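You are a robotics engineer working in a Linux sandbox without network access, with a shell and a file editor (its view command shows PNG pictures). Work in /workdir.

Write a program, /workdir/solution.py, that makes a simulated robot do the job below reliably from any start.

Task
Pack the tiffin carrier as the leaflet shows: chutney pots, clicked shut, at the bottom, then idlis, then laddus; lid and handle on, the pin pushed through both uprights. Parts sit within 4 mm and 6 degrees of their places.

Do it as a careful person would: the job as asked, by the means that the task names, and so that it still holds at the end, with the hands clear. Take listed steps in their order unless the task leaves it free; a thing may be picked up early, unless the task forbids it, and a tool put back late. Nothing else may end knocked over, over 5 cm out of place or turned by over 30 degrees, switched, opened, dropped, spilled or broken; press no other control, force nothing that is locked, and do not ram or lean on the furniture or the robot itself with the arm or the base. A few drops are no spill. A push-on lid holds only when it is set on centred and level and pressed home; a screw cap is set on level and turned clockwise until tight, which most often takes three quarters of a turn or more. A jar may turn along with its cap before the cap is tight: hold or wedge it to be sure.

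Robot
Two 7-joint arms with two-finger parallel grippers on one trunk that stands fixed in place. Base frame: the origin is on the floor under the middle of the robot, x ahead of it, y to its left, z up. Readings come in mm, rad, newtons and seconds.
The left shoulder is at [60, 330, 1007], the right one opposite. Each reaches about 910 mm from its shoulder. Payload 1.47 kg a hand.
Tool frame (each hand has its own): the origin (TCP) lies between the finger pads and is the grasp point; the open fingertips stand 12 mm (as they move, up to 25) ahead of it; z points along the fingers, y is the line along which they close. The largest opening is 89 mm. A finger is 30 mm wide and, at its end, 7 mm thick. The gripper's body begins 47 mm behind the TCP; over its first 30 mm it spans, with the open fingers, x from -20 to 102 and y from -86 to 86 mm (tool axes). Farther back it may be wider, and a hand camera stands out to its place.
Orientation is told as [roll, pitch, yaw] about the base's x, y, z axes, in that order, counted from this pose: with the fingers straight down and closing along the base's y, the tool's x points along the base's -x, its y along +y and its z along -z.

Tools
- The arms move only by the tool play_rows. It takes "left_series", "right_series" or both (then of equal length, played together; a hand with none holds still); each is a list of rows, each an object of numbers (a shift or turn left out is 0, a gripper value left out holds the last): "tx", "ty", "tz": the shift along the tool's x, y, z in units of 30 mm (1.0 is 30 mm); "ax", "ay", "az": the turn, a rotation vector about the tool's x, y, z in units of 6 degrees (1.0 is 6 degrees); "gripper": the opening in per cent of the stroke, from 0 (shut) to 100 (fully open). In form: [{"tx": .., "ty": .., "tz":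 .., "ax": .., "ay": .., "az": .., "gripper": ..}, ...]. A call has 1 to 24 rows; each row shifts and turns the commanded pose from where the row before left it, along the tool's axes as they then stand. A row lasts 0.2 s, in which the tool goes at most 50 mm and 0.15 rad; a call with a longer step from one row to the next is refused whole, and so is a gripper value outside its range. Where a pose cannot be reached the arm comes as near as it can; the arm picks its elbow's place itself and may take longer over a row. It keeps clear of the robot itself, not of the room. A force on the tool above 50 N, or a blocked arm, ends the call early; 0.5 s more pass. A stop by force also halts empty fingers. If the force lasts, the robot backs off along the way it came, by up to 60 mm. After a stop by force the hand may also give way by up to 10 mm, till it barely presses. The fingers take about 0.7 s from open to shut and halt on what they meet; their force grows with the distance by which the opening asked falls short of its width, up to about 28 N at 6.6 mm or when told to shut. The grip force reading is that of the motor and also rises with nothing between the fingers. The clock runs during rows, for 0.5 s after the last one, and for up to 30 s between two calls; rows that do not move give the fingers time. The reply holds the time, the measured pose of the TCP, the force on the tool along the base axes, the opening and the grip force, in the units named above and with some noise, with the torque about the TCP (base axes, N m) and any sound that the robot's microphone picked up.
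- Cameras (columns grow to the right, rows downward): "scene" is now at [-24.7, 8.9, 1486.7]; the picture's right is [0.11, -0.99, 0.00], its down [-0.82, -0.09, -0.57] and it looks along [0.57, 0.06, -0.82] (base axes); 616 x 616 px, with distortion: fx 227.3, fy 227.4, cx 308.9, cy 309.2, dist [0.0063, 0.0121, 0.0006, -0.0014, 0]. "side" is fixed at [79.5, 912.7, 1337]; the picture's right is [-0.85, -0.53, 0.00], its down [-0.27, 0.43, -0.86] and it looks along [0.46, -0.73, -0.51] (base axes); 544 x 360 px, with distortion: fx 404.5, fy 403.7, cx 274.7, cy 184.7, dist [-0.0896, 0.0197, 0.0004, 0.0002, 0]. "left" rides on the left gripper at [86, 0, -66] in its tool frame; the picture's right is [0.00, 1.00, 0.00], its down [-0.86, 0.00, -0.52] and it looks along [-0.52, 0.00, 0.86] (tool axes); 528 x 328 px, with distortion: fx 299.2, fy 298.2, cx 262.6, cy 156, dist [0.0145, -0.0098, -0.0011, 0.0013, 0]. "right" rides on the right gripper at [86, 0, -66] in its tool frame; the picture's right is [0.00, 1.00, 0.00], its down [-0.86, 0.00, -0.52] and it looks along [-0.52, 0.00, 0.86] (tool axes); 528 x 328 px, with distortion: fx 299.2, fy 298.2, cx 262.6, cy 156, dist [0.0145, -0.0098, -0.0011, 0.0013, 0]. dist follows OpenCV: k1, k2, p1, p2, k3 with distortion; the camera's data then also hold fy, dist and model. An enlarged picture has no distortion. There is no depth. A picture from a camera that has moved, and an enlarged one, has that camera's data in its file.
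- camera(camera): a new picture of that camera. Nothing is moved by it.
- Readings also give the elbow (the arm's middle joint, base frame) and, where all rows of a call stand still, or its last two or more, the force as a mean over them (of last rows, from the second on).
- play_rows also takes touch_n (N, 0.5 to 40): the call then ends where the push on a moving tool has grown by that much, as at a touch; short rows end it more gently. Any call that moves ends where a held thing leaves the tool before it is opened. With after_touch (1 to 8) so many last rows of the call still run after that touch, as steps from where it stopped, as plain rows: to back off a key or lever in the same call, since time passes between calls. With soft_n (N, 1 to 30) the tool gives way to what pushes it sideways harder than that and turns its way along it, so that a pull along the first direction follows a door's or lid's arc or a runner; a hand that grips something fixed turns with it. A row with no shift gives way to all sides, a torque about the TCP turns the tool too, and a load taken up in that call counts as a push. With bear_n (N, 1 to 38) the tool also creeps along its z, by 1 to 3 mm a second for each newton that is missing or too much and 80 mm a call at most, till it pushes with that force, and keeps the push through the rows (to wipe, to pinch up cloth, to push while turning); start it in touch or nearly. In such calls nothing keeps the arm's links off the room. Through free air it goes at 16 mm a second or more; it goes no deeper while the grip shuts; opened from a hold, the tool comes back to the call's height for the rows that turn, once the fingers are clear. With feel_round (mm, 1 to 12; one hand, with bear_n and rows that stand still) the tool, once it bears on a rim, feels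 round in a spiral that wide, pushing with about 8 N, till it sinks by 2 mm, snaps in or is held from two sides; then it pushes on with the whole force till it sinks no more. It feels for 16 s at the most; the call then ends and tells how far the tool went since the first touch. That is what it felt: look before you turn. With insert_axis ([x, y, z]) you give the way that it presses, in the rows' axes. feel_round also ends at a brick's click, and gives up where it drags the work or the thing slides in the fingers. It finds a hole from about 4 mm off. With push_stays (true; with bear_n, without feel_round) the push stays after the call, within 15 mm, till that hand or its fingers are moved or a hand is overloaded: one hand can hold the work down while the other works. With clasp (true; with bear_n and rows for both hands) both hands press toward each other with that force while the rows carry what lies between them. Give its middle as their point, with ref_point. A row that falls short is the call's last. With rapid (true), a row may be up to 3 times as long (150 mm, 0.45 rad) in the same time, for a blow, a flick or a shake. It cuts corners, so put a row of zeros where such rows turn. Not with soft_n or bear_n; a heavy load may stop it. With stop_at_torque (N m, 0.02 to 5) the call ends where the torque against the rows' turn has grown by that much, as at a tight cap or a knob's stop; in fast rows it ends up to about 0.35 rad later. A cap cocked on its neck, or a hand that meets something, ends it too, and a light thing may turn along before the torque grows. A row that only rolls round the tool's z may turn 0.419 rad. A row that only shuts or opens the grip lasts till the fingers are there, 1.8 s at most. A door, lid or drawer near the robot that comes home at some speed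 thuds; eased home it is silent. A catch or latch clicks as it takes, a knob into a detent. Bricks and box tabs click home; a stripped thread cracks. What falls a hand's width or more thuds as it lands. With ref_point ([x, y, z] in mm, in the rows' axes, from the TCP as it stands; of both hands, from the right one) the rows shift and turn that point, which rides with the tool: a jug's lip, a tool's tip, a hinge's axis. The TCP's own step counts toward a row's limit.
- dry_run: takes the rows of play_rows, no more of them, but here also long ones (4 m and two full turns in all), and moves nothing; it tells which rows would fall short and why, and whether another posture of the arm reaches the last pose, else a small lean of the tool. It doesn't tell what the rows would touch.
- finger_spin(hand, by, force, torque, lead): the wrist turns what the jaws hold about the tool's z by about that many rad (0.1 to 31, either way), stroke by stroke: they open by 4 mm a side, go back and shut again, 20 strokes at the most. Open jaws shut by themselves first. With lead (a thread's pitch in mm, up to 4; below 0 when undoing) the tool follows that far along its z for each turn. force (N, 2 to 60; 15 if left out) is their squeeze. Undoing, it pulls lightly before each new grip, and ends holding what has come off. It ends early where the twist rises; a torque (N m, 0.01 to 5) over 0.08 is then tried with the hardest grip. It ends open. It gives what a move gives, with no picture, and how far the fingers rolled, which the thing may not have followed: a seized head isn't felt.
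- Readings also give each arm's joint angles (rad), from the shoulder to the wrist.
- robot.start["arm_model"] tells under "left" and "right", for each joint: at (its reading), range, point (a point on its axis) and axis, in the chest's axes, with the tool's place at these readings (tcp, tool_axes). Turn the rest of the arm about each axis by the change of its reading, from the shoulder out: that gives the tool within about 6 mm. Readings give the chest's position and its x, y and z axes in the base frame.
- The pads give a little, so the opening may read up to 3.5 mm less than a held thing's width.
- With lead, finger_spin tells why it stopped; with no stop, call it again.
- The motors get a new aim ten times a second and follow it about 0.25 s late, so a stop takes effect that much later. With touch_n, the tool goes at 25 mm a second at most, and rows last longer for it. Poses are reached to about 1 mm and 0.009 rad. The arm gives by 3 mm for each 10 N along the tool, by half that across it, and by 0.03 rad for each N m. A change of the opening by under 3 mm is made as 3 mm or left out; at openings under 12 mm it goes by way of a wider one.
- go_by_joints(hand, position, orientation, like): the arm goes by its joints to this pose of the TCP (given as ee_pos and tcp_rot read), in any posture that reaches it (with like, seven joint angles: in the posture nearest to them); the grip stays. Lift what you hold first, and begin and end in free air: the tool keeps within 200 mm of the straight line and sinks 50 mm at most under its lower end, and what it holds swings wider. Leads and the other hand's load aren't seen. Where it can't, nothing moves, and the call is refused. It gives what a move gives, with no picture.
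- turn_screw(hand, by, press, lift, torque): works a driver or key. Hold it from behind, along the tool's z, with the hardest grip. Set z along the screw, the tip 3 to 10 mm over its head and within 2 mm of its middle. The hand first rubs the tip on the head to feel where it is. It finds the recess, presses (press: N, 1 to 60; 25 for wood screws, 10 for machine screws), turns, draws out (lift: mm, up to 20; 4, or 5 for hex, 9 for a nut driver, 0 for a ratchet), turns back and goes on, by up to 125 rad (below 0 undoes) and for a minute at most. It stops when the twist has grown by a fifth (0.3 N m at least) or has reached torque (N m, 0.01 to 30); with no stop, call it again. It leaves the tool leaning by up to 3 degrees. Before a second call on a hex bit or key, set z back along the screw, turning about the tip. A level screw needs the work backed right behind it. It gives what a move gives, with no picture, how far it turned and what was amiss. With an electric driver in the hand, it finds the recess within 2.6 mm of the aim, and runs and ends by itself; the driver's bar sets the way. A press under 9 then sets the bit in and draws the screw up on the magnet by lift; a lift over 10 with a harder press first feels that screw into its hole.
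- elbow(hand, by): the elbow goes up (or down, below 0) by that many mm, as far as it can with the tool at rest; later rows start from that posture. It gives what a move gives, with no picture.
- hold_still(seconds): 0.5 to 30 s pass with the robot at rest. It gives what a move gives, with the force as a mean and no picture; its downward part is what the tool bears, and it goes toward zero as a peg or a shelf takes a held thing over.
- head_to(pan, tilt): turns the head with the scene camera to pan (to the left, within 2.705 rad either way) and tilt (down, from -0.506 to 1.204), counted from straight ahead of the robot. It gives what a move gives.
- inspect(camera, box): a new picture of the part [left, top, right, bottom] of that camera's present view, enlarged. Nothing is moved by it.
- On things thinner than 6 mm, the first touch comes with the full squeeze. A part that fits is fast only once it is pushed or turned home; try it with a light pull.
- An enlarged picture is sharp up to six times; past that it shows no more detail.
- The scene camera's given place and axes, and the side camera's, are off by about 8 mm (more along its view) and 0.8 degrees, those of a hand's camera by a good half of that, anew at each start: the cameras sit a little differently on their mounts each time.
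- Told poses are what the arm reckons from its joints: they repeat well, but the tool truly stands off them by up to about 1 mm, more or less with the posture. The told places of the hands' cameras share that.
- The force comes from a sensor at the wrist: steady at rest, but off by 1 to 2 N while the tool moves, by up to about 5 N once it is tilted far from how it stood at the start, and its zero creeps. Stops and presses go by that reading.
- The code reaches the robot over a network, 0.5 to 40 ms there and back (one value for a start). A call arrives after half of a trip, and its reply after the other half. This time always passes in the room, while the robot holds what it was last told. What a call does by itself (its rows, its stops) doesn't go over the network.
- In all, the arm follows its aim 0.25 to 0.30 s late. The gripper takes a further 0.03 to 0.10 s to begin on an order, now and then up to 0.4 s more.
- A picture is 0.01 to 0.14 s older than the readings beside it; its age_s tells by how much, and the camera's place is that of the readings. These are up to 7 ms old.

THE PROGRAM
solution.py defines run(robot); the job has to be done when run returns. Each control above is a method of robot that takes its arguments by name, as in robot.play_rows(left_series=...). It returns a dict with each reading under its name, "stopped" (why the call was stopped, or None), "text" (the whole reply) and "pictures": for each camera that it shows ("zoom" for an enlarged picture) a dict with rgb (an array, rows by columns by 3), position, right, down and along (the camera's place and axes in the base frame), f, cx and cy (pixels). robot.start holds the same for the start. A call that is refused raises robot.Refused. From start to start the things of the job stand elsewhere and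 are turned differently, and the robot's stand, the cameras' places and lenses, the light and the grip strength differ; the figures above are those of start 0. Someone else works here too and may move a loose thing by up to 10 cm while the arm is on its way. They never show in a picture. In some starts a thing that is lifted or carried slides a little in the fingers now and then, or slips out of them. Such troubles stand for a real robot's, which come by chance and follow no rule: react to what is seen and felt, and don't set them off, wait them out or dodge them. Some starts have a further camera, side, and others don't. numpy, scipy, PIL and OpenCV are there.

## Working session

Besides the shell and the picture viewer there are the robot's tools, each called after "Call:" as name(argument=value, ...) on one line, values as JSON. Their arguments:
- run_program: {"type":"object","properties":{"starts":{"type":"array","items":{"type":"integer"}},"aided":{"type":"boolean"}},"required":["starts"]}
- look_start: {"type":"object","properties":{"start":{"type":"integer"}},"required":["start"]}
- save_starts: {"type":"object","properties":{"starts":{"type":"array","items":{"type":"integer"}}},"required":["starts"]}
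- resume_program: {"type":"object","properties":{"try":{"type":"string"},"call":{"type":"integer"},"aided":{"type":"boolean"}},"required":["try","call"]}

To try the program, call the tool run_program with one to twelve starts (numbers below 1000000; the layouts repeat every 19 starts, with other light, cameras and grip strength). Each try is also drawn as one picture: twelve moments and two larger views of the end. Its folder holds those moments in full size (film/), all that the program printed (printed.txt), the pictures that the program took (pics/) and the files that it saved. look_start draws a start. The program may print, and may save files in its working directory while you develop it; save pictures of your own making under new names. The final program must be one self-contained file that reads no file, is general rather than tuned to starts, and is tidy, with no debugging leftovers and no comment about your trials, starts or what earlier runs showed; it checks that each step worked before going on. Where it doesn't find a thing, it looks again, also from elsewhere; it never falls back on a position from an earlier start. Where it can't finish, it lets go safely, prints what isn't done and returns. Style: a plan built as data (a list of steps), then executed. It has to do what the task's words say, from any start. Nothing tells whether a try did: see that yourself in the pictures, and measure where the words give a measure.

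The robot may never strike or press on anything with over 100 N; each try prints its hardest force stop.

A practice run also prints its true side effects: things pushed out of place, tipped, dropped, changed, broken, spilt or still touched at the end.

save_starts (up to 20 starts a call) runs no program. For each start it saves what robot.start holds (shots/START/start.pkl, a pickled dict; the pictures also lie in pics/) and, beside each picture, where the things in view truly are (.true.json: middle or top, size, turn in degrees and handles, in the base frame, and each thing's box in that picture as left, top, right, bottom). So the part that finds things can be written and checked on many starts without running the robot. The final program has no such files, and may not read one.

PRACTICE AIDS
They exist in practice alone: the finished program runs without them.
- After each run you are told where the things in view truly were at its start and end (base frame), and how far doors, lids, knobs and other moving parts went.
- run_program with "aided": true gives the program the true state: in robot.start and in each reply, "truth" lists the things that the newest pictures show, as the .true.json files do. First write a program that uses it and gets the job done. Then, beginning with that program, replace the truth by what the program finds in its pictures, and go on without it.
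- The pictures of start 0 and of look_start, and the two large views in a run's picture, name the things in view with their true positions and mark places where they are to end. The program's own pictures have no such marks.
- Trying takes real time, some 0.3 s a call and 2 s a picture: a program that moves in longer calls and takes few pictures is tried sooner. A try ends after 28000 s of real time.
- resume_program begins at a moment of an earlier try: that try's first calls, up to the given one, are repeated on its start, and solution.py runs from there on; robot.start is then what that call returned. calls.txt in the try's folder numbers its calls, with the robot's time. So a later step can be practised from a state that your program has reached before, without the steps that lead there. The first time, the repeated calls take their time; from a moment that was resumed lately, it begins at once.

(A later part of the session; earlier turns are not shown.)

```bash
cd /workdir; cat src/c_sight.py
```

```text
# ---------------------------------------------------------------- pictures

def sample(image, spots):
    """The image's values at these pixels, interpolated; 0 outside of it."""
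    flat = np.asarray(spots, np.float32).reshape(-1, 2)
    rows = -(-len(flat) // 1024)
    padded = np.resize(flat, (rows, 1024, 2))
    values = cv2.remap(image, padded[..., 0], padded[..., 1], cv2.INTER_LINEAR)
    return values.reshape(rows * 1024, -1)[:len(flat)].reshape(spots.shape[:-1] + image.shape[2:])


def edge_tensor(rgb, sigma, by_hue):
    """Per pixel, how the colour changes along x, along both and along y, in units of the picture's grain."""
    smooth = cv2.GaussianBlur(np.log(rgb + 12.0), (0, 0), sigma)
    if by_hue:
        smooth = 3.0 * smooth - 2.7 * smooth.mean(-1, keepdims=True)
    dx, dy = cv2.Sobel(smooth, -1, 1, 0), cv2.Sobel(smooth, -1, 0, 1)
    tensor = np.dstack([(a * b).sum(-1) for a, b in ((dx, dx), (dx, dy), (dy, dy))])
    energy = (tensor[..., 0] + tensor[..., 2])[rgb.max(-1) > 0]
    return tensor / np.float32(max(np.median(energy), 0.004 / sigma ** 2))


def chroma(rgb):
    """Logarithms of red against green, of blue against green, and of green."""
    light = np.log(cv2.GaussianBlur(rgb, (0, 0), 1.0) + 4.0)
    return np.dstack([light[..., 0] - light[..., 1], light[..., 2] - light[..., 1], light[..., 1]])


def table_colour(pictures):
    """The commonest greenish colour in these pictures: the table's, as their camera shows it."""
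    colours = np.vstack([chroma(rgb)[::3, ::3].reshape(-1, 3) for rgb in pictures])
    colours = colours[(colours[:, 0] < -0.02) & (np.abs(colours[:, 1] + 0.2) < 0.3) & (colours[:, 2] > 3.3)]
    counts, *edges = np.histogram2d(colours[:, 0], colours[:, 1], 100, [[-0.8, 0.2]] * 2)
    peak = np.unravel_index(cv2.GaussianBlur(counts, (0, 0), 2.0).argmax(), counts.shape)
    middle = [edge[index] for edge, index in zip(edges, peak)]
    return np.median(colours[np.linalg.norm(colours[:, :2] - middle, axis=1) < 0.08], 0)


COLOURS = {                                    # tests on the chroma, counted from the table's
    "table": lambda r, b, g: (np.abs(r) < 0.095) & (np.abs(b) < 0.13) & (g > -1.2),
    "cap": lambda r, b, g: (r > 0.75) & (b > -0.2),
    "laddu": lambda r, b, g: (r > 0.36) & (b < -0.4),
    "pot": lambda r, b, g: (r < 0.07) & (b + r < -0.17) & (b < -0.1),
    "tray": lambda r, b, g: (b > 0.25) & (b - r > 0.25),
    "pale": lambda r, b, g: (np.abs(r - 0.24) < 0.15) & (np.abs(b - 0.1) < 0.2) & (g > -0.6),
    "black": lambda r, b, g: ((np.abs(r - 0.2) < 0.15) & (np.abs(b - 0.14) < 0.18)) * np.clip(-2.0 * g, 0, 1),
}


class View:
    """An undistorted picture with its camera's pose (x right, y down, z along)."""

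    def __init__(self, picture, mounting=None, table=None):
        u, _, v = np.linalg.svd(np.array([picture["right"], picture["down"], picture["along"]], float).T)
        self.told = Pose(picture["position"], u @ v)
        self.camera = self.told * mounting if mounting else self.told
        self.f, self.centre = picture["f"], np.array([picture["cx"], picture["cy"]])
        self.rgb = np.asarray(picture["rgb"], np.float32)
        self.table, self.tool, self.opening = table, None, None
        self.clear = np.zeros(self.rgb.shape[:2], np.uint8)
        self.clear[3:-3, 3:-3] = 1
        self.tensors, self.by_hue = {}, False  # by hue, shading counts for little

    def pixels(self, points):
        local = (np.asarray(points, float) - self.camera.p) @ self.camera.R
        return self.centre + self.f * local[..., :2] / np.maximum(local[..., 2:], 1.0)

    def grain(self, place):
        """How many mm a pixel covers at that place."""
        return max((place - self.camera.p) @ self.camera.R[:, 2], 30.0) / self.f

    def on_plane(self, pixels, z):
        """Where the rays through these pixels meet the level plane at height z."""
        flat = (np.asarray(pixels, float) - self.centre) / self.f
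        rays = np.concatenate([flat, np.ones_like(flat[..., :1])], -1) @ self.camera.R.T
        return self.camera.p + rays * (z - self.camera.p[2]) / rays[..., 2:]

    def from_above(self, chart, z, image=None):
        """The picture redrawn on a chart, true for what lies at height z; black where unseen."""
        image = self.rgb if image is None else image.astype(np.float32)
        fineness = chart.scale / self.grain(chart.place(np.array(chart.shape[::-1]) / 2, z))
        image = cv2.GaussianBlur(image, (0, 0), 0.4 * fineness) if fineness > 1.3 else image
        return sample(image, self.pixels(chart.grid(z)))

    def tints(self):
        """The chroma counted from the table's, and the brightness from that of the table nearby."""
        r, b, g = np.moveaxis(chroma(self.rgb) - self.table, -1, 0)
        bare = np.float32(COLOURS["table"](r, b, g))
        light, share = (cv2.blur(cv2.blur(layer, (91, 91)), (61, 61)) for layer in (g * bare, bare))
        return r, b, g - light / (share + 0.005)

    def coloured(self, name):
        return np.float32(COLOURS[name](*self.tints)) * self.clear

    def hide(self, solids, margin=1.0):
        """Leaves out what these convex solids cover, and a margin round them."""
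        for cloud in solids:
            hull = cv2.convexHull(np.clip(self.pixels(cloud), -5000, 5000).astype(np.int32))
            cv2.fillConvexPoly(self.clear, hull, 0)
            cv2.polylines(self.clear, [hull], True, 0, 1 + int(2 * margin / self.grain(cloud.mean(0))))

    def without(self, solids, margin=1.0):
        """A copy of the view in which these solids are left out."""
        twin = copy.copy(self)
        twin.clear = self.clear.copy()
        twin.hide(solids, margin)
        return twin

    def confine(self, cloud):
        """Leaves out all that lies round these points."""
        hull = cv2.convexHull(np.clip(self.pixels(cloud), -5000, 5000).astype(np.int32))
        self.clear &= cv2.fillConvexPoly(np.zeros_like(self.clear), hull, 1)

    def shows(self, points):
        return sample(self.clear, self.pixels(points)) > 0

    def contrast(self, spots, normals, sigma):
        """How strongly an edge runs through these pixels, across these directions."""
        if (key := (sigma, self.by_hue)) not in self.tensors:
            self.tensors[key] = edge_tensor(self.rgb, *key)
        xx, xy, yy = np.moveaxis(sample(self.tensors[key], spots), -1, 0)
        across = np.maximum(xx * normals[..., 0] ** 2 + 2 * xy * normals.prod(-1) + yy * normals[..., 1] ** 2, 0)
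        along = np.maximum(xx + yy - across, 0)
        return np.maximum(np.sqrt(across) - 0.8 * np.sqrt(along), 0)

    def trace(self, points, directions):
        """Pixels of outline samples, and the unit normals there."""
        spots = self.pixels(points)
        ahead = self.pixels(points + 0.05 * directions) - spots + 1e-9
        return spots, unit(ahead[..., ::-1] * [1, -1])


class Chart:
    """A grid over the table: columns run along x, rows along y."""

    def __init__(self, low, high, scale):
        self.low, self.scale = np.array(low[:2], float), scale
        self.shape = tuple(np.ceil((np.array(high[:2]) - self.low) / scale).astype(int)[::-1])

    @staticmethod
    def around(place, radius, scale):
        return Chart(np.array(place[:2]) - radius, np.array(place[:2]) + radius, scale)

    def place(self, cell, z):
        flat = self.low + self.scale * np.asarray(cell, float)
        return np.concatenate([flat, np.full_like(flat[..., :1], z)], -1)

    def grid(self, z):
        return self.place(np.dstack(np.meshgrid(np.arange(self.shape[1]), np.arange(self.shape[0]))), z)


def disc_kernel(radius):
    size = 2 * int(round(radius)) + 1
    return cv2.getStructuringElement(cv2.MORPH_ELLIPSE, (size, size))


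# ---------------------------------------------------------------- fitting outlines

ON_TABLE = (20, 20, 0, 0, 0, 10)               # how freely a fit may shift (mm) and turn (degrees)
UNTURNED = (20, 20, 0, 0, 0, 0)


def search(view, outline, poses, shifts=((0, 0, 0),), step=1.5):
    """Of these poses, each shifted in all these ways, the one at which an outline lies on the most edges."""
    sigma = min((1.0, 1.6, 2.5, 4.0, 6.5), key=lambda s: abs(s - 0.55 * step / view.grain(poses[0].p)))
    shifts, best = np.array(shifts, float), (-1.0, poses[0])
    for start in poses:
        samples = outline(start.inverse()(view.camera.p))
        samples = samples[::1 + len(samples) // 200]
        points = start(samples[:, :3])
        spots = view.pixels(points + shifts[:, None])
        normals = view.trace(points, samples[:, 3:6] @ start.R.T)[1]
        found = np.where(sample(view.clear, spots) > 0, np.tanh(view.contrast(spots, normals, sigma) / 3.0), 0.15)
        scores = found @ samples[:, 6] / (samples[:, 6].sum() + 1e-6)
        if scores.max() > best[0]:
            best = (scores.max(), start.shifted(shifts[scores.argmax()]))
    return best[1]


def spun(pose, turn, step=2.0):
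    """The pose turned about its own z, by up to that much either way."""
    return [Pose(pose.p, pose.R @ turned(yaw)) for yaw in step * np.arange(-(turn // step), turn // step + 1)]


def square(reach, step, axes=((1, 0, 0), (0, 1, 0))):
    """Shifts that cover a square, or as many dimensions as there are axes."""
    ticks = step * np.arange(-round(reach / step), round(reach / step) + 1)
    return np.array(list(itertools.product(ticks, repeat=len(axes)))) @ np.array(axes, float)


def nearest_edges(view, samples, pose, reach):
    """For each outline sample: its pixel, its normal, how far off the edge lies, and how clear that edge is."""
    spots, normals = view.trace(pose(samples[:, :3]), samples[:, 3:6] @ pose.R.T)
    offsets = np.arange(-np.ceil(reach) - 0.5, np.ceil(reach) + 0.6, 0.5)
    profile = view.contrast(spots[:, None] + offsets[:, None] * normals[:, None], normals[:, None], 1.0)
    before, here, after = profile[:, :-2], profile[:, 1:-1], profile[:, 2:]
    peaks = np.where((here > before) & (here >= after), np.tanh(here / 3.0) ** 2, 0.0)
    pick = (np.arange(len(spots)), (peaks * (1 + 0.1 * np.log1p(here)) / (1 + (offsets[1:-1] / reach) ** 2 * 2)).argmax(1))
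    fine = 0.25 * (before[pick] - after[pick]) / np.minimum(before[pick] - 2 * here[pick] + after[pick], -1e-6)
    return spots, normals, offsets[1:-1][pick[1]] + np.clip(fine, -0.25, 0.25), peaks[pick]


def fit(views, outline, pose, freedom, reach=2.5, leeway=0.6, pivot=None):
    """Draws an outline onto the nearest edges in these views. Freedom is told in the axes of the pivot, or the pose.

    Returns the pose, the share of the outline in view that lies on edges, and the share that is in view.
    """
    free, pivot = np.flatnonzero(freedom), pivot or pose
    from_pivot = pivot.inverse() * pose
    spread, values = np.array(freedom, float)[free], np.zeros(len(free))

    def moved(change):
        full = np.zeros(6)
        full[free] = change
        return pivot * Pose(full[:3], Rotation.from_rotvec(full[3:], degrees=True).as_matrix()) * from_pivot

    for span in (reach, reach, reach / 2, leeway, leeway, leeway):
        now, tally = moved(values), np.zeros(3)
        probes = [moved(values + 0.05 * axis) for axis in np.eye(len(free))]
        normal_matrix, pull = np.diag(spread ** -2.0), -values / spread ** 2
        for view in views:
            samples = outline(now.inverse()(view.camera.p))
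            tally[2] += samples[:, 6].sum()
            samples = samples[view.shows(now(samples[:, :3]))]
            if len(samples) == 0:
                continue
            grain = view.grain(now(samples[:, :3]).mean(0))
            width = max(span / grain, 1.0)
            spots, normals, offsets, clarity = nearest_edges(view, samples, now, 1.5 * width)
            slopes = np.column_stack([np.sum((view.pixels(p(samples[:, :3])) - spots) * normals, 1) / 0.05 for p in probes])
            weights = samples[:, 6] * clarity / (1 + (1.5 * offsets / width) ** 2) * grain ** 2 / 1.5
            normal_matrix += slopes.T @ (weights[:, None] * slopes)
            pull += slopes.T @ (weights * offsets)
            tally[:2] += [samples[:, 6] @ (clarity * (np.abs(offsets) <= max(width, 1.4))), samples[:, 6].sum()]
        values = values + np.linalg.solve(normal_matrix, pull)
    return moved(values), tally[0] / (tally[1] + 1e-6), tally[1] / (tally[2] + 1e-6)


# ---------------------------------------------------------------- calibration

def speckle(view, chart, z):
    """The table's fine texture from above, and where it is seen."""
    seen = (view.from_above(chart, z, view.coloured("table")) > 0.5).astype(np.uint8)
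    seen = cv2.erode(cv2.morphologyEx(seen, cv2.MORPH_CLOSE, disc_kernel(1)), disc_kernel(3)).astype(np.float32)
    light = np.log(view.from_above(chart, z).sum(-1) + 3.0) * seen

    def mean(sigma):
        return cv2.GaussianBlur(light, (0, 0), sigma) / (cv2.GaussianBlur(seen, (0, 0), sigma) + 1e-3)

    return np.clip(mean(0.9) - mean(4.0), -0.05, 0.05) * seen, seen


def same_spots(first, second, reach, half=22):
    """Pairs of chart cells at which two speckle images show the same patch."""
    pairs, edge = [], half + reach
    for row, column in itertools.product(*(range(edge, n - edge, 32) for n in first[0].shape)):
        patch = np.s_[row - half:row + half + 1, column - half:column + half + 1]
        if min(first[1][patch].mean(), second[1][patch].mean()) < 0.9:
            continue
        surround = second[0][row - edge:row + edge + 1, column - edge:column + edge + 1]
        match = cv2.matchTemplate(surround, first[0][patch], cv2.TM_CCOEFF_NORMED)
        _, best, _, (u, v) = cv2.minMaxLoc(match)
        if best > 0.35 and 0 < min(u, v) and max(u, v) < 2 * reach:
            below = np.array([match[v, u - 1], match[v - 1, u]])
            above = np.array([match[v, u + 1], match[v + 1, u]])
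            peak = np.array([u, v]) + 0.5 * (below - above) / (below - 2 * best + above)
            pairs.append([[column, row], peak - reach + [column, row]])
    return np.array(pairs, float).reshape(-1, 2, 2)


def fingertips_seen(view, first_time):
    """The point between the fingertips, in the axes of the camera that shows them."""
    outline, pose = finger_outline(view.opening), view.tool
    if first_time:
        pose = search(view, outline, [pose], square(12, 1.5, view.camera.R.T))
    pose, support, _ = fit([view], outline, pose, (20, 20, 20, 0, 0, 0), reach=1.5, leeway=0.3)
    if support < 0.5:
        raise Trouble("a hand camera does not show its fingers clearly")
    return view.camera.inverse()(pose([0, 0, tip_ahead(view.opening)]))


def align(pairs, target, apply, guess, spread, reach, radius=260.0):
    """Finds the values for which the pairs of views agree on the table round target.

    apply(values) sets the views' cameras accordingly and returns the table's height.
    """
    def misfit(values):
        z = apply(values)
        gaps = [(a.on_plane(here, z) - b.on_plane(there, z))[:, :2].ravel() for a, b, here, there in links]
        return np.concatenate(gaps + [values / spread])

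    chart, height, links = Chart.around(target, radius, 1.15), apply(guess), []
    textures = {view: speckle(view, chart, height) for view in set(itertools.chain(*pairs))}
    for a, b in pairs:
        spots = chart.place(same_spots(textures[a], textures[b], reach), height)
        if len(spots) > 3:
            links.append((a, b, a.pixels(spots[:, 0]), b.pixels(spots[:, 1])))
    if len(links) < 4:
        raise Trouble("too little of the table was seen to calibrate a camera")
    for scale in (6.0, 2.0, 0.7):
        guess = least_squares(misfit, guess, loss="cauchy", f_scale=scale).x
    if np.median(np.abs(misfit(guess))) > 1.0:
        raise Trouble("the views of the table do not agree")
    return guess


def calibrate_hand(views, fingers, target):
    """How a hand camera sits on its mount, and the table's height.

    The view of the fingers fixes the camera's place; views of one spot from several sides fix its turn.
    """
    def apply(values):
        turn = Rotation.from_rotvec(values[:3] / 300.0).as_matrix()
        for view in [*views, fingers]:
            view.camera = view.told * Pose(truly - turn @ seen, turn)
        return target[2] + values[3]

    truly, found = fingers.told.inverse()(fingers.tool([0, 0, tip_ahead(fingers.opening)])), np.zeros(4)
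    for reach in (20, 4):
        seen = fingertips_seen(fingers, first_time=reach > 4)
        found = align(list(itertools.combinations(views, 2)), target, apply, found, 10.0, reach)
        height = apply(found)
    return fingers.told.inverse() * fingers.camera, height


def calibrate_head(tiles, views, target):
    """How the head camera sits on its mount, from what it shares with calibrated views."""
    def apply(values):
        for tile in tiles:
            tile.camera = tile.told * Pose(values[:3], Rotation.from_rotvec(values[3:] / 600.0).as_matrix())
        return target[2]

    found = np.zeros(6)
    for reach in (36, 4):
        found = align(list(itertools.product(tiles, views)), target, apply, found, 8.0, reach, 520.0)
    apply(found)
    return tiles[0].told.inverse() * tiles[0].camera
```

```bash
cd /workdir; cat src/e_world.py; cat dev/off.py; head -40 runs/042_start57/log.txt | cut -c1-200; ls runs/042_start57/v
```

```text
# ---------------------------------------------------------------- the cameras and what they have seen

TABLE_HEIGHT = 740.0                           # a first guess; the calibration measures it
HEAD_TURN = {"pan": 0.1, "tilt": 0.95}
TABLE_STRIPS = [block([230, y0, TABLE_HEIGHT], [930, y1, TABLE_HEIGHT], 400) for y0, y1 in ((-660, -160), (-220, 300), (240, 760))]
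CALIBRATION_LOOKS = ((380, 60, 0), (370, 60, 20), (370, 180, 20), (390, 180, 0), (370, 300, 20), (380, 300, 0))
MARGINS = {"frame": 2.0, "tin": 0.1, "leaflet": 8.0, "wall": 8.0}            # that the hand keeps from these things
INWARD = {"pot": 2.0, "cap": 3.0, "idli": 3.0}                   # off the tin's wall, while passing its rim


class Eyes:
    """Takes enlarged pictures, and knows how each camera sits and how it shows the table."""

    def __init__(self, robot):
        self.robot, self.lenses = robot, dict(robot.start["pictures"])
        self.mounting, self.tint, self.head = {}, {}, None

    def take(self, camera, box=None, **corrections):
        rows, columns = self.lenses[camera]["rgb"].shape[:2]
        box = [0, 0, columns, rows] if box is None else [int(round(side)) for side in box]
        picture = self.robot.inspect(camera=camera, box=box)["pictures"]["zoom"]
        return View({**picture, **corrections}, self.mounting.get(camera), self.tint.get(camera))

    def box_round(self, camera, where, points):
        """The part of a camera's view that just holds the points, with the camera at that pose."""
        lens = self.lenses[camera]
        size = np.array(lens["rgb"].shape[1::-1], float)
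        local = (where * self.mounting.get(camera, Pose([0, 0, 0]))).inverse()(points)
        spots = np.array([lens["cx"], lens["cy"]]) + lens["f"] * local[:, :2] / np.maximum(local[:, 2:], 1.0)
        low, high = np.clip(spots.min(0), 0, size), np.clip(spots.max(0), 0, size)
        half = size * np.clip(((high - low) / size).max(), 1 / 6, 1.0) / 2
        middle = np.clip((low + high) / 2, half, size - half)
        return [*(middle - half), *(middle + half)]

    def by_head(self, points):
        """The head camera's picture of the points."""
        if self.head is None:
            self.robot.head_to(**HEAD_TURN)
            self.robot.hold_still(seconds=1.0)
            self.head = self.take("scene").told
        return self.take("scene", self.box_round("scene", self.head, points))

    def by_hand(self, arm, points=None, box=None):
        """A hand camera's picture of the points, or of a box of its view, with the fingers left out."""
        arm.rest()                             # a picture is a little older than the readings beside it
        part = box if points is None else self.box_round(arm.side, arm.pose * LENS, points)
        view = self.take(arm.side, part, position=arm.pose(LENS.p))
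        view.tool, view.opening = view.told * LENS.inverse(), arm.width
        if box is None:
            view.hide([view.tool(block(*corners, 100)) for corners in finger_boxes(arm.width)], 0.5)
        return view

    def learn_tint(self, camera, views):
        self.tint[camera] = table_colour([view.rgb for view in views])
        for view in views:
            view.table = self.tint[camera]

    def calibrate(self, arm, target):
        """Calibrates an arm's camera over a spot of the table. Returns the views and the table's height."""
        views, fingers = [], None
        for distance, yaw, lean in CALIBRATION_LOOKS[::1 if arm.twist(arm.pose) < 0 else -1]:
            arm.roam(viewpoint(target, distance, yaw, lean), opening=60.0)
            views.append(self.by_hand(arm, box=[44, 0, 484, 273]))
            fingers = fingers or self.by_hand(arm, box=[114, 140, 414, 328])
        self.learn_tint(arm.side, views)
        self.mounting[arm.side], height = calibrate_hand(views, fingers, target)
        return views, height


def surround(clouds, margin):
    """The points of these clouds, spread out by a margin."""
    return np.vstack([cloud + margin * heading(angle) for cloud in clouds for angle in range(0, 360, 60)])


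def solids_of(things):
    return [solid for thing in things for solid in thing.solids]


class World:
    """The table and the things on it."""

    def __init__(self, top):
        self.top, self.things = top, []
        self.wall = Thing("wall", standing([600, top[:, 1].min() + 5.0, self.z]))

    @property
    def z(self):
        return self.top[0, 2]

    def loose(self, kind):
        return [thing for thing in self.things if thing.kind == kind and not thing.packed]

    def packed(self, *kinds):
        return [thing for thing in self.things if thing.packed and (not kinds or thing.kind in kinds)]

    @property
    def frame(self):
        return self.packed("frame")[0]

    @property
    def tier(self):
        """The uppermost of the frame, the tins in it and the lid."""
        return max(self.packed("frame", "tin", "lid"), key=lambda thing: thing.pose.p[2])

    @property
    def contents(self):
        """What is to be seen in the uppermost tin."""
        covered = [self.pot_at(cap.pose) for cap in self.packed("cap")]
        return [thing for thing in self.packed(*SMALL) if thing.pose.p[2] > self.tier.pose.p[2] and thing not in covered]

    @property
    def missing(self):
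        """How many of each kind are not accounted for."""
        return {kind: sign.count - sum(thing.kind == kind for thing in self.things) for kind, sign in SIGNS.items()}

    @property
    def skyline(self):
        return self.z + (FRAME_HEIGHT + 34.0 if self.packed("handle") else FRAME_HEIGHT)

    def from_wall(self, place):
        return place[1] - self.wall.pose.p[1]

    def obstacles(self, place, but=None):
        """The things round a place, the nearest first: the points of each, and the margin to keep from them."""
        found = []
        for thing in [*self.things, self.wall]:
            cloud = np.vstack(thing.solids)
            cloud = cloud[np.linalg.norm((cloud - place)[:, :2], axis=1) < 100.0 + 1.2 * (cloud[:, 2] - place[2])]
            if len(cloud) and thing is not but:
                found.append((cloud, MARGINS.get(thing.kind, 0.0)))
        return sorted(found, key=lambda entry: np.linalg.norm(entry[0] - place - 40.0 * UP, axis=1).min())

    def room_chart(self, but):
        """A chart of how far each spot of the table lies from its edge and from all things but these."""
        chart = Chart(self.top.min(0) - 10, self.top.max(0) + 10, 2.0)
        free = cv2.fillConvexPoly(np.zeros(chart.shape, np.uint8), np.int32((self.top[:, :2] - chart.low) / 2.0), 1)
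        for thing in self.things:
            if thing not in but:
                cv2.fillConvexPoly(free, np.int32(np.round((thing.footprint - chart.low) / 2.0)), 0)
        room = 2.0 * cv2.distanceTransform(free, cv2.DIST_L2, 5)
        return lambda places: sample(room, (np.asarray(places)[..., :2] - chart.low) / 2.0)

    # ---- places in the carrier

    def seat(self, step):
        """Where a step's thing belongs. A tin has some play in the frame, and what lies in it shares that."""
        share = 0.5 if step.kind in FOOD else 1.0 if step.kind in SMALL else 0.0
        play = (self.tier.pose.p - self.frame.pose.p) * [1, 1, 0]
        return self.frame.pose.shifted(share * play) * step.spot

    def inward(self, kind, place):
        return INWARD.get(kind, 0.0) * heading(bearing(self.tier.pose.p - place.p))

    def pot_at(self, place):
        return min(self.packed("pot"), key=lambda pot: apart(pot.pose.p, place.p))

    def room_for_cap(self, pot):
        """The spot near a pot's middle at which a cap best clears its neighbours and the tin's wall."""
        def away(thing):
            return np.linalg.norm((spots - thing.pose.p)[:, :2], axis=1)

        spots = pot.pose.p + square(3.0, 0.15)
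        gaps = [away(other) - 2 * CAP_RADIUS for other in self.packed("pot") if other is not pot]
        gaps = np.array([TIN_INNER - CAP_RADIUS - away(self.tier), *gaps])
        return spots[np.argmin(0.3 * away(pot) ** 2 + np.sum(np.minimum(gaps - 1.0, 0) ** 2, 0)), :2]

    # ---- measuring

    def note(self, thing, pose):
        """Notes where a thing is; a shut pot goes with its cap."""
        if thing.kind == "cap" and thing.packed and (pot := self.pot_at(pose)).shut:
            pot.pose = standing([*pose.p[:2], pot.pose.p[2]])
        thing.pose = pose

    def find(self, view, thing, reach=8.0, turn=6.0, needed=0.3):
        """Measures a thing near where it was, or, with no reach, anywhere in its tin. Returns whether it was seen."""
        pose = thing.pose if reach else Pose([*self.tier.pose.p[:2], thing.pose.p[2]], thing.pose.R)
        if thing.packed and thing.kind in SMALL:
            limit = apart(pose.p, view.camera.p) + 10.0 if reach else np.inf
            view = view.without(solids_of(other for other in self.contents if other is not thing
                                          and other.pose.p[2] > pose.p[2] - 2 and apart(other.pose.p, view.camera.p) < limit), 0.5)
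            view.confine(self.tier.pose(circle(TIN_INNER - 1.0, TIN_HEIGHT)))
            view.by_hue = thing.kind != "cap"
        pose, sureness = locate([view], thing.kind, pose, reach or 36.0, turn)
        seen = sureness > max(needed, 0.6 * SIGNS[thing.kind].sure)
        if seen:
            self.note(thing, pose)
        return seen

    def move_carrier(self, thing, pose):
        """Notes that a packed thing is now at that pose, and all others with it."""
        change = standing(pose.p, pose.yaw) * standing(thing.pose.p, thing.pose.yaw).inverse()
        for other in self.packed():
            other.pose = change * other.pose

    def measure_carrier(self, views, reach=6.0, turn=4.0):
        """Measures the carrier's place by its uppermost tier, then its turn. Returns whether it was there."""
        outline = {"frame": disc_outline, "tin": rim_outline, "lid": lid_outline}[self.tier.kind]
        bared = [view.without(solids_of(self.packed("handle", "pin")), 0.5) for view in views]
        pose, support, share = centre(bared, outline, self.tier.pose, reach)
        if support < (0.3 if reach < 20.0 else 0.4) or share * len(views) < 0.15:
            return False
        self.move_carrier(self.tier, pose)
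        by_plate = any(handle.checked for handle in self.packed("handle"))
        measure, views = (self.measure_plate, views) if by_plate else (self.measure_uprights, bared)
        return measure(views, turn, 0.32) or measure(views, 90.0, 0.45)

    def measure_uprights(self, views, turn, needed):
        """Measures the frame by its uprights, as far as they are in view. Returns False if they are seen not to be there."""
        tier, frame = self.tier, self.frame
        above = FRAME_FLOOR if tier is frame else tier.pose.p[2] - self.z + (TIN_HEIGHT if tier.kind == "tin" else 6.0)
        outline, pose = functools.partial(upright_outline, above=above), frame.pose
        tops = [pose(block([x, -7, 174], [x, 7, FRAME_HEIGHT])) for x in (-UPRIGHT, UPRIGHT)]
        shows_turn = tier is frame or all(best_view(views, top).shows(top).mean() > 0.4 for top in tops)
        if shows_turn:
            pose = search(best_view(views, np.vstack(tops)), outline, spun(pose, turn, 1.0))
        play = 0.01 if tier is frame else 1.0
        pose, support, share = fit(views, outline, pose, (play, play, 0, 0, 0, 3.0 if shows_turn else 0.01), reach=2.0)
        if share * len(views) < 0.25:
            return turn < 90.0
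        if support > needed:
            self.move_carrier(frame, Pose(frame.pose.p, pose.R))
            frame.pose = pose
        return support > needed or not shows_turn

    def measure_plate(self, views, turn, needed):
        """Measures the carrier by its handle's plate, whose slots hold the uprights. Returns whether that was seen."""
        handle, frame = self.packed("handle")[0], self.frame
        views = [view.without(handle.solids[1:] + solids_of(self.packed("pin")), 0.5) for view in views]
        pose = search(best_view(views, handle.solids[0]), plate_outline, spun(handle.pose, turn, 1.0), square(2.0, 1.0), 1.0)
        pose, support, _ = fit(views, plate_outline, pose, (2, 2, 0, 0, 0, 3), reach=1.2)
        if support > needed:
            self.move_carrier(handle, pose)
            frame.pose = standing([*pose.p[:2], self.z], frame.pose.yaw + wrap(pose.yaw - frame.pose.yaw, 180))
        return support > needed

    def measure_lugs(self, view):
        """Measures how the uppermost tin is turned."""
        tin, view = self.tier, view.without(self.frame.solids[1:], 0.5)
        near, far = (fit([view], lug_outline, pose, (0, 0, 0, 0, 0, 2), 1.5)
                     for pose in (tin.pose, search(view, lug_outline, spun(tin.pose, 45.0, 1.0))))
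        tin.pose = (far if far[1] > max(near[1] + 0.1, 0.4) else near)[0]

    def take_in(self, views):
        """Adds the missing things that the views show."""
        for view in views:
            view.hide(solids_of(self.packed() + self.loose("leaflet")), 2.0)
        for thing in scan(views, self.top, self.missing, self.things):
            thing.packed = thing.kind == "frame"
            self.things.append(thing)
        for tray, kind in itertools.product(self.loose("tray"), FOOD):
            for food in self.loose(kind):
                food.pose = Pose([*food.pose.p[:2], self.z + TRAY_FLOOR * (tray.gap_to(food.pose.p) < 0)], tray.pose.R)
import sys,pickle,glob,json; sys.path.insert(0,'/workdir')
exec(''.join(open(f).read() for f in sorted(glob.glob('/workdir/src/*.py')))+open('/workdir/dev/dbg.py').read())
def load(f):
    d=pickle.load(open(f if f.endswith('.pkl') else f+'.pkl','rb')); R=d['tR']
    v=View(dict(rgb=d['rgb'],position=d['tC'],right=R[:,0],down=R[:,1],along=R[:,2],f=d['f'],cx=d['c'][0],cy=d['c'][1])); v.camera=Pose(d['C'],d['R'])
    if d['tool'] is not None: v.tool=Pose(*d['tool']); v.opening=d['opening']
    v.table=d.get('table')
    if d.get('clear') is not None: v.clear=d['clear']
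    return v
def startview(i,c):
    p=pickle.load(open(f'/workdir/shots/{i}/start.pkl','rb'))['pictures'][c]
    K=np.array([[p['f'],0,p['cx']],[0,p['fy'],p['cy']],[0,0,1]]); K2=K.copy(); K2[1,1]=p['f']
    return View(dict(p,rgb=cv2.undistort(p['rgb'],K,p['dist'],None,K2)))
def draw(v,lines,k=2,gain=1.0,col=(0,255,255)):
    im=cv2.resize(np.clip(v.rgb[:,:,::-1]*gain,0,255).astype(np.uint8),None,fx=k,fy=k,interpolation=cv2.INTER_CUBIC)
    for P in lines:
        for q in (v.pixels(np.atleast_2d(P))+.5)*k-.5:
            if abs(q).max()<1e4: cv2.circle(im,tuple(int(a) for a in (q*16).round()),10,col,-1,cv2.LINE_AA,4)
    return im
def sheet(ims,cols,out='/tmp/a.png'):
    H=max(i.shape[0] for i in ims);W=max(i.shape[1] for i in ims); M=np.zeros((-(-len(ims)//cols)*H,cols*W,3),np.uint8)
    for k,i in enumerate(ims): M[k//cols*H:k//cols*H+i.shape[0],k%cols*W:k%cols*W+i.shape[1]]=i if i.ndim==3 else i[...,None]
    cv2.imwrite(out,M)
def label(im,t):
    im=np.ascontiguousarray(im); cv2.putText(im,str(t),(3,14),0,0.5,(0,255,255),1); return im
def gradn(v,P,Tn,sig=0.8):
    if not hasattr(v,'_g'):
        L=cv2.GaussianBlur(np.log(v.rgb+10),(0,0),sig); v._g=(cv2.Sobel(L,-1,1,0)/8,cv2.Sobel(L,-1,0,1)/8)
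    a=v.pixels(P); t=v.pixels(P+Tn)-a; t/=np.linalg.norm(t,axis=-1,keepdims=True); a=a.astype(np.float32)
    gx,gy=(cv2.remap(g,a[...,0],a[...,1],cv2.INTER_LINEAR) for g in v._g)
    return np.sqrt(((gx*t[...,1:]-gy*t[...,:1])**2).mean(-1))
def rzmap(vs,c,rs,zs):
    th=np.radians(np.arange(0,360,3)); out=np.zeros((len(zs),len(rs)))
    for i,z in enumerate(zs):
        P=np.stack([c[0]+np.outer(rs,np.cos(th)),c[1]+np.outer(rs,np.sin(th)),np.full((len(rs),len(th)),z)],-1); T=np.stack([-np.sin(th),np.cos(th),0*th],-1)*.1
        out[i]=sum(np.tanh(gradn(v,P,T)/.05).mean(1) for v in vs)/len(vs)
    return out
def plane(v,O,ax,ay,w,h,k,gain=1.5,step=5):
    O,ax,ay=map(np.array,(O,ax,ay)); U,V=np.meshgrid(np.arange(w[0],w[1],1/k),np.arange(h[0],h[1],1/k))
    uv=v.pixels(O+U[...,None]*ax+V[...,None]*ay).astype(np.float32)
    im=np.clip(cv2.remap(v.rgb,uv[...,0],uv[...,1],cv2.INTER_CUBIC)[:,:,::-1]*gain,0,255).astype(np.uint8).copy()
    for a in range(int(np.ceil(w[0]/step))*step,int(w[1]),step):
        x=int((a-w[0])*k); cv2.putText(im,str(a),(x-8,im.shape[0]-3),0,.35,(0,255,255))
        for b in range(int(np.ceil(h[0]/step))*step,int(h[1]),step): cv2.circle(im,(x,int((b-h[0])*k)),1,(0,255,255),-1)
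    for b in range(int(np.ceil(h[0]/step))*step,int(h[1]),step): cv2.putText(im,str(b),(0,int((b-h[0])*k)+4),0,.35,(0,255,255))
    return im

def show(v,items,k=1,gain=1.0):
    return draw(v,[p(o(p.inverse()(v.camera.p))[::2,:3]) for o,p in items],k,gain)
SETS=sorted(glob.glob('/workdir/runs/013_*'))+['/workdir/runs/012_start22']
import os
NAMES={'frame':'frame','tin':'tin','pot':'pot','idli':'idli','laddu':'laddu','lid':'lid','handle':'handle','pin':'pin'}
def truths(things):
    out=[]
    for t in things:
        k=[n for n in NAMES if n in t['name'].split()]
        if not k: continue
        k=k[0]; c=np.array([*t['centre'][:2],t['foot_top_z'][0]],float); y=t['yaw']
        if k=='pin': y=y-90; c[2]=t['centre'][2]
        out.append((k,standing(c,y)))
    return out
def calview(d,name,side,cal):
    v=load(f'{d}/{name}'); p,R,z,col=cal[d,side]; v.camera=v.told*Pose(p,R); v.table=col; return v
def hide_fingers(v):
    v.hide([v.tool(block(*b,100)) for b in finger_boxes(v.opening)])
===== 0 look at the table try 0 call 0 t 0 cpu 1
1 play r 1  t 1.4 [ 435.9 -155.2 1032.5] [ 0.  -0.1  0. ] F [ 0.   0.  -0.1] w 88.9 0.0 E90,-407,1293 
2 go_b r 0 {'hand': 'right', 'position': [435.9, -155.2, 1032.5], 'orientation': [0.0, -0.002, 0.0], 'like': [0.23443373347846577, -0.2216940442482118, 0.1808013507361497, 2.0840425181485656, 0.040146
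3 play r 19  t 8.3 [ 379.2 -341.7 1199.7] [-120.2    0.4    0.1] F [0.2 0.2 0. ] w 88.9 0.1 E-13,-305,1295 
4 play l 18  t 12.5 [ 380.   339.5 1199.5] [120.   -0.1  -0.2] F [ 0.2 -0.1  0.6] w 88.9 0.0 E-14,342,1295 
5 head_to {'pan': 0.1, 'tilt': 0.95}
6 hold [0.3, -0.2, 0.3] 0.1 [-0.1, 0.2, 0.0] 0.1 
7 PIC scene
8 PIC scene
9 PIC scene
10 PIC scene
11 play l 10  t 17.9 [454.3 199.4 999.3] [59.9  0.2  0. ] F [ 0.2 -0.1  0.2] w 59.8 0.0 E53,335,1305 
12 hold [0.2, -0.1, 0.1] 0.1 [-0.4, 0.1, 0.1] 0.0 
13 PIC left
13 PIC aim [-0.6  0.3 -0.1]
14 hold [0.2, 0.0, 0.2] 0.1 [0.0, 0.3, 0.0] 0.2 
15 PIC left
15 PIC aim [-0.6  0.3 -0.1]
16 play l 5  t 21.5 [ 503.7  283.7 1011.1] [59.7 20.  -0.3] F [ 0.  -0.1  0.4] w 59.8 0.1 E122,330,1298 
17 hold [0.3, -0.2, 0.5] 0.1 [-0.1, 0.0, -0.2] 0.1 
18 PIC left
18 PIC aim [ 0.1 -0.2  0.4]
19 play l 19  t 26.9 [ 522.4  295.3 1012.4] [-179.8   20.    -0.2] F [ 0.3 -0.1  0.9] w 59.8 0.0 E26,325,1302 
20 hold [0.3, -0.3, 0.2] 0.0 [-0.1, -0.1, 0.4] 0.0 
21 PIC left
21 PIC aim [-0.2  0.6 -0.2]
22 play l 5  t 29.5 [ 626.1  295.3 1007.9] [-179.9    0.     0.1] F [ 0.5 -0.1  0.4] w 59.8 0.1 E200,326,1270 
23 hold [0.2, -0.3, 0.3] 0.0 [0.2, 0.1, 0.0] 0.1 
24 PIC left
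24 PIC aim [ 0.4 -0.3  0.1]
25 play l 19  t 34.9 [ 503.3  306.3 1012.6] [-59.8  20.    0.3] F [ 0.3 -0.2  0.4] w 59.8 0.1 E130,316,1295 
26 hold [0.3, -0.3, 0.4] 0.1 [0.1, -0.3, 0.4] 0.1 
27 PIC left
27 PIC aim [0.1 0.4 0.3]
28 play l 5  t 37.5 [454.3 390.  999.6] [-60.2   0.1   0.2] F [ 0.4 -0.4  0.1] w 59.8 0.0 E33,338,1302 
29 hold [0.4, -0.4, 0.2] 0.0 [0.1, 0.0, 0.5] 0.1 
30 PIC left
30 PIC aim [ 0.1 -0.3 -0.2]
    fit outline [ 457.4  195.4 1004.6] yaw -119.9 tilt 0.1 d [ 1.3  1.2 -1.4] sup 0.84 share 1.00 
    fit outline [454.2 199.8 999.4] yaw -119.9 tilt 0.1 d [ 0.1 -0.  -0.1] sup 0.93 share 1.00 
007.pkl
008.pkl
009.pkl
010.pkl
013.pkl
015.pkl
018.pkl
021.pkl
024.pkl
027.pkl
030.pkl
034.pkl
036.pkl
039.pkl
042.pkl
045.pkl
048.pkl
051.pkl
053.pkl
054.pkl
055.pkl
058.pkl
060.pkl
063.pkl
066.pkl
069.pkl
072.pkl
075.pkl
079.pkl
081.pkl
084.pkl
087.pkl
090.pkl
093.pkl
096.pkl
098.pkl
099.pkl
100.pkl
103.pkl
105.pkl
108.pkl
111.pkl
114.pkl
117.pkl
120.pkl
124.pkl
126.pkl
129.pkl
132.pkl
135.pkl
138.pkl
141.pkl
143.pkl
144.pkl
145.pkl
148.pkl
150.pkl
153.pkl
156.pkl
159.pkl
162.pkl
165.pkl
169.pkl
171.pkl
174.pkl
177.pkl
180.pkl
183.pkl
186.pkl
188.pkl
189.pkl
190.pkl
193.pkl
195.pkl
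198.pkl
201.pkl
204.pkl
207.pkl
210.pkl
214.pkl
216.pkl
219.pkl
222.pkl
225.pkl
228.pkl
231.pkl
233.pkl
234.pkl
235.pkl
238.pkl
240.pkl
243.pkl
246.pkl
249.pkl
252.pkl
255.pkl
259.pkl
261.pkl
264.pkl
267.pkl
270.pkl
273.pkl
276.pkl
278.pkl
279.pkl
280.pkl
283.pkl
285.pkl
288.pkl
291.pkl
294.pkl
297.pkl
300.pkl
304.pkl
306.pkl
309.pkl
312.pkl
315.pkl
318.pkl
321.pkl
```

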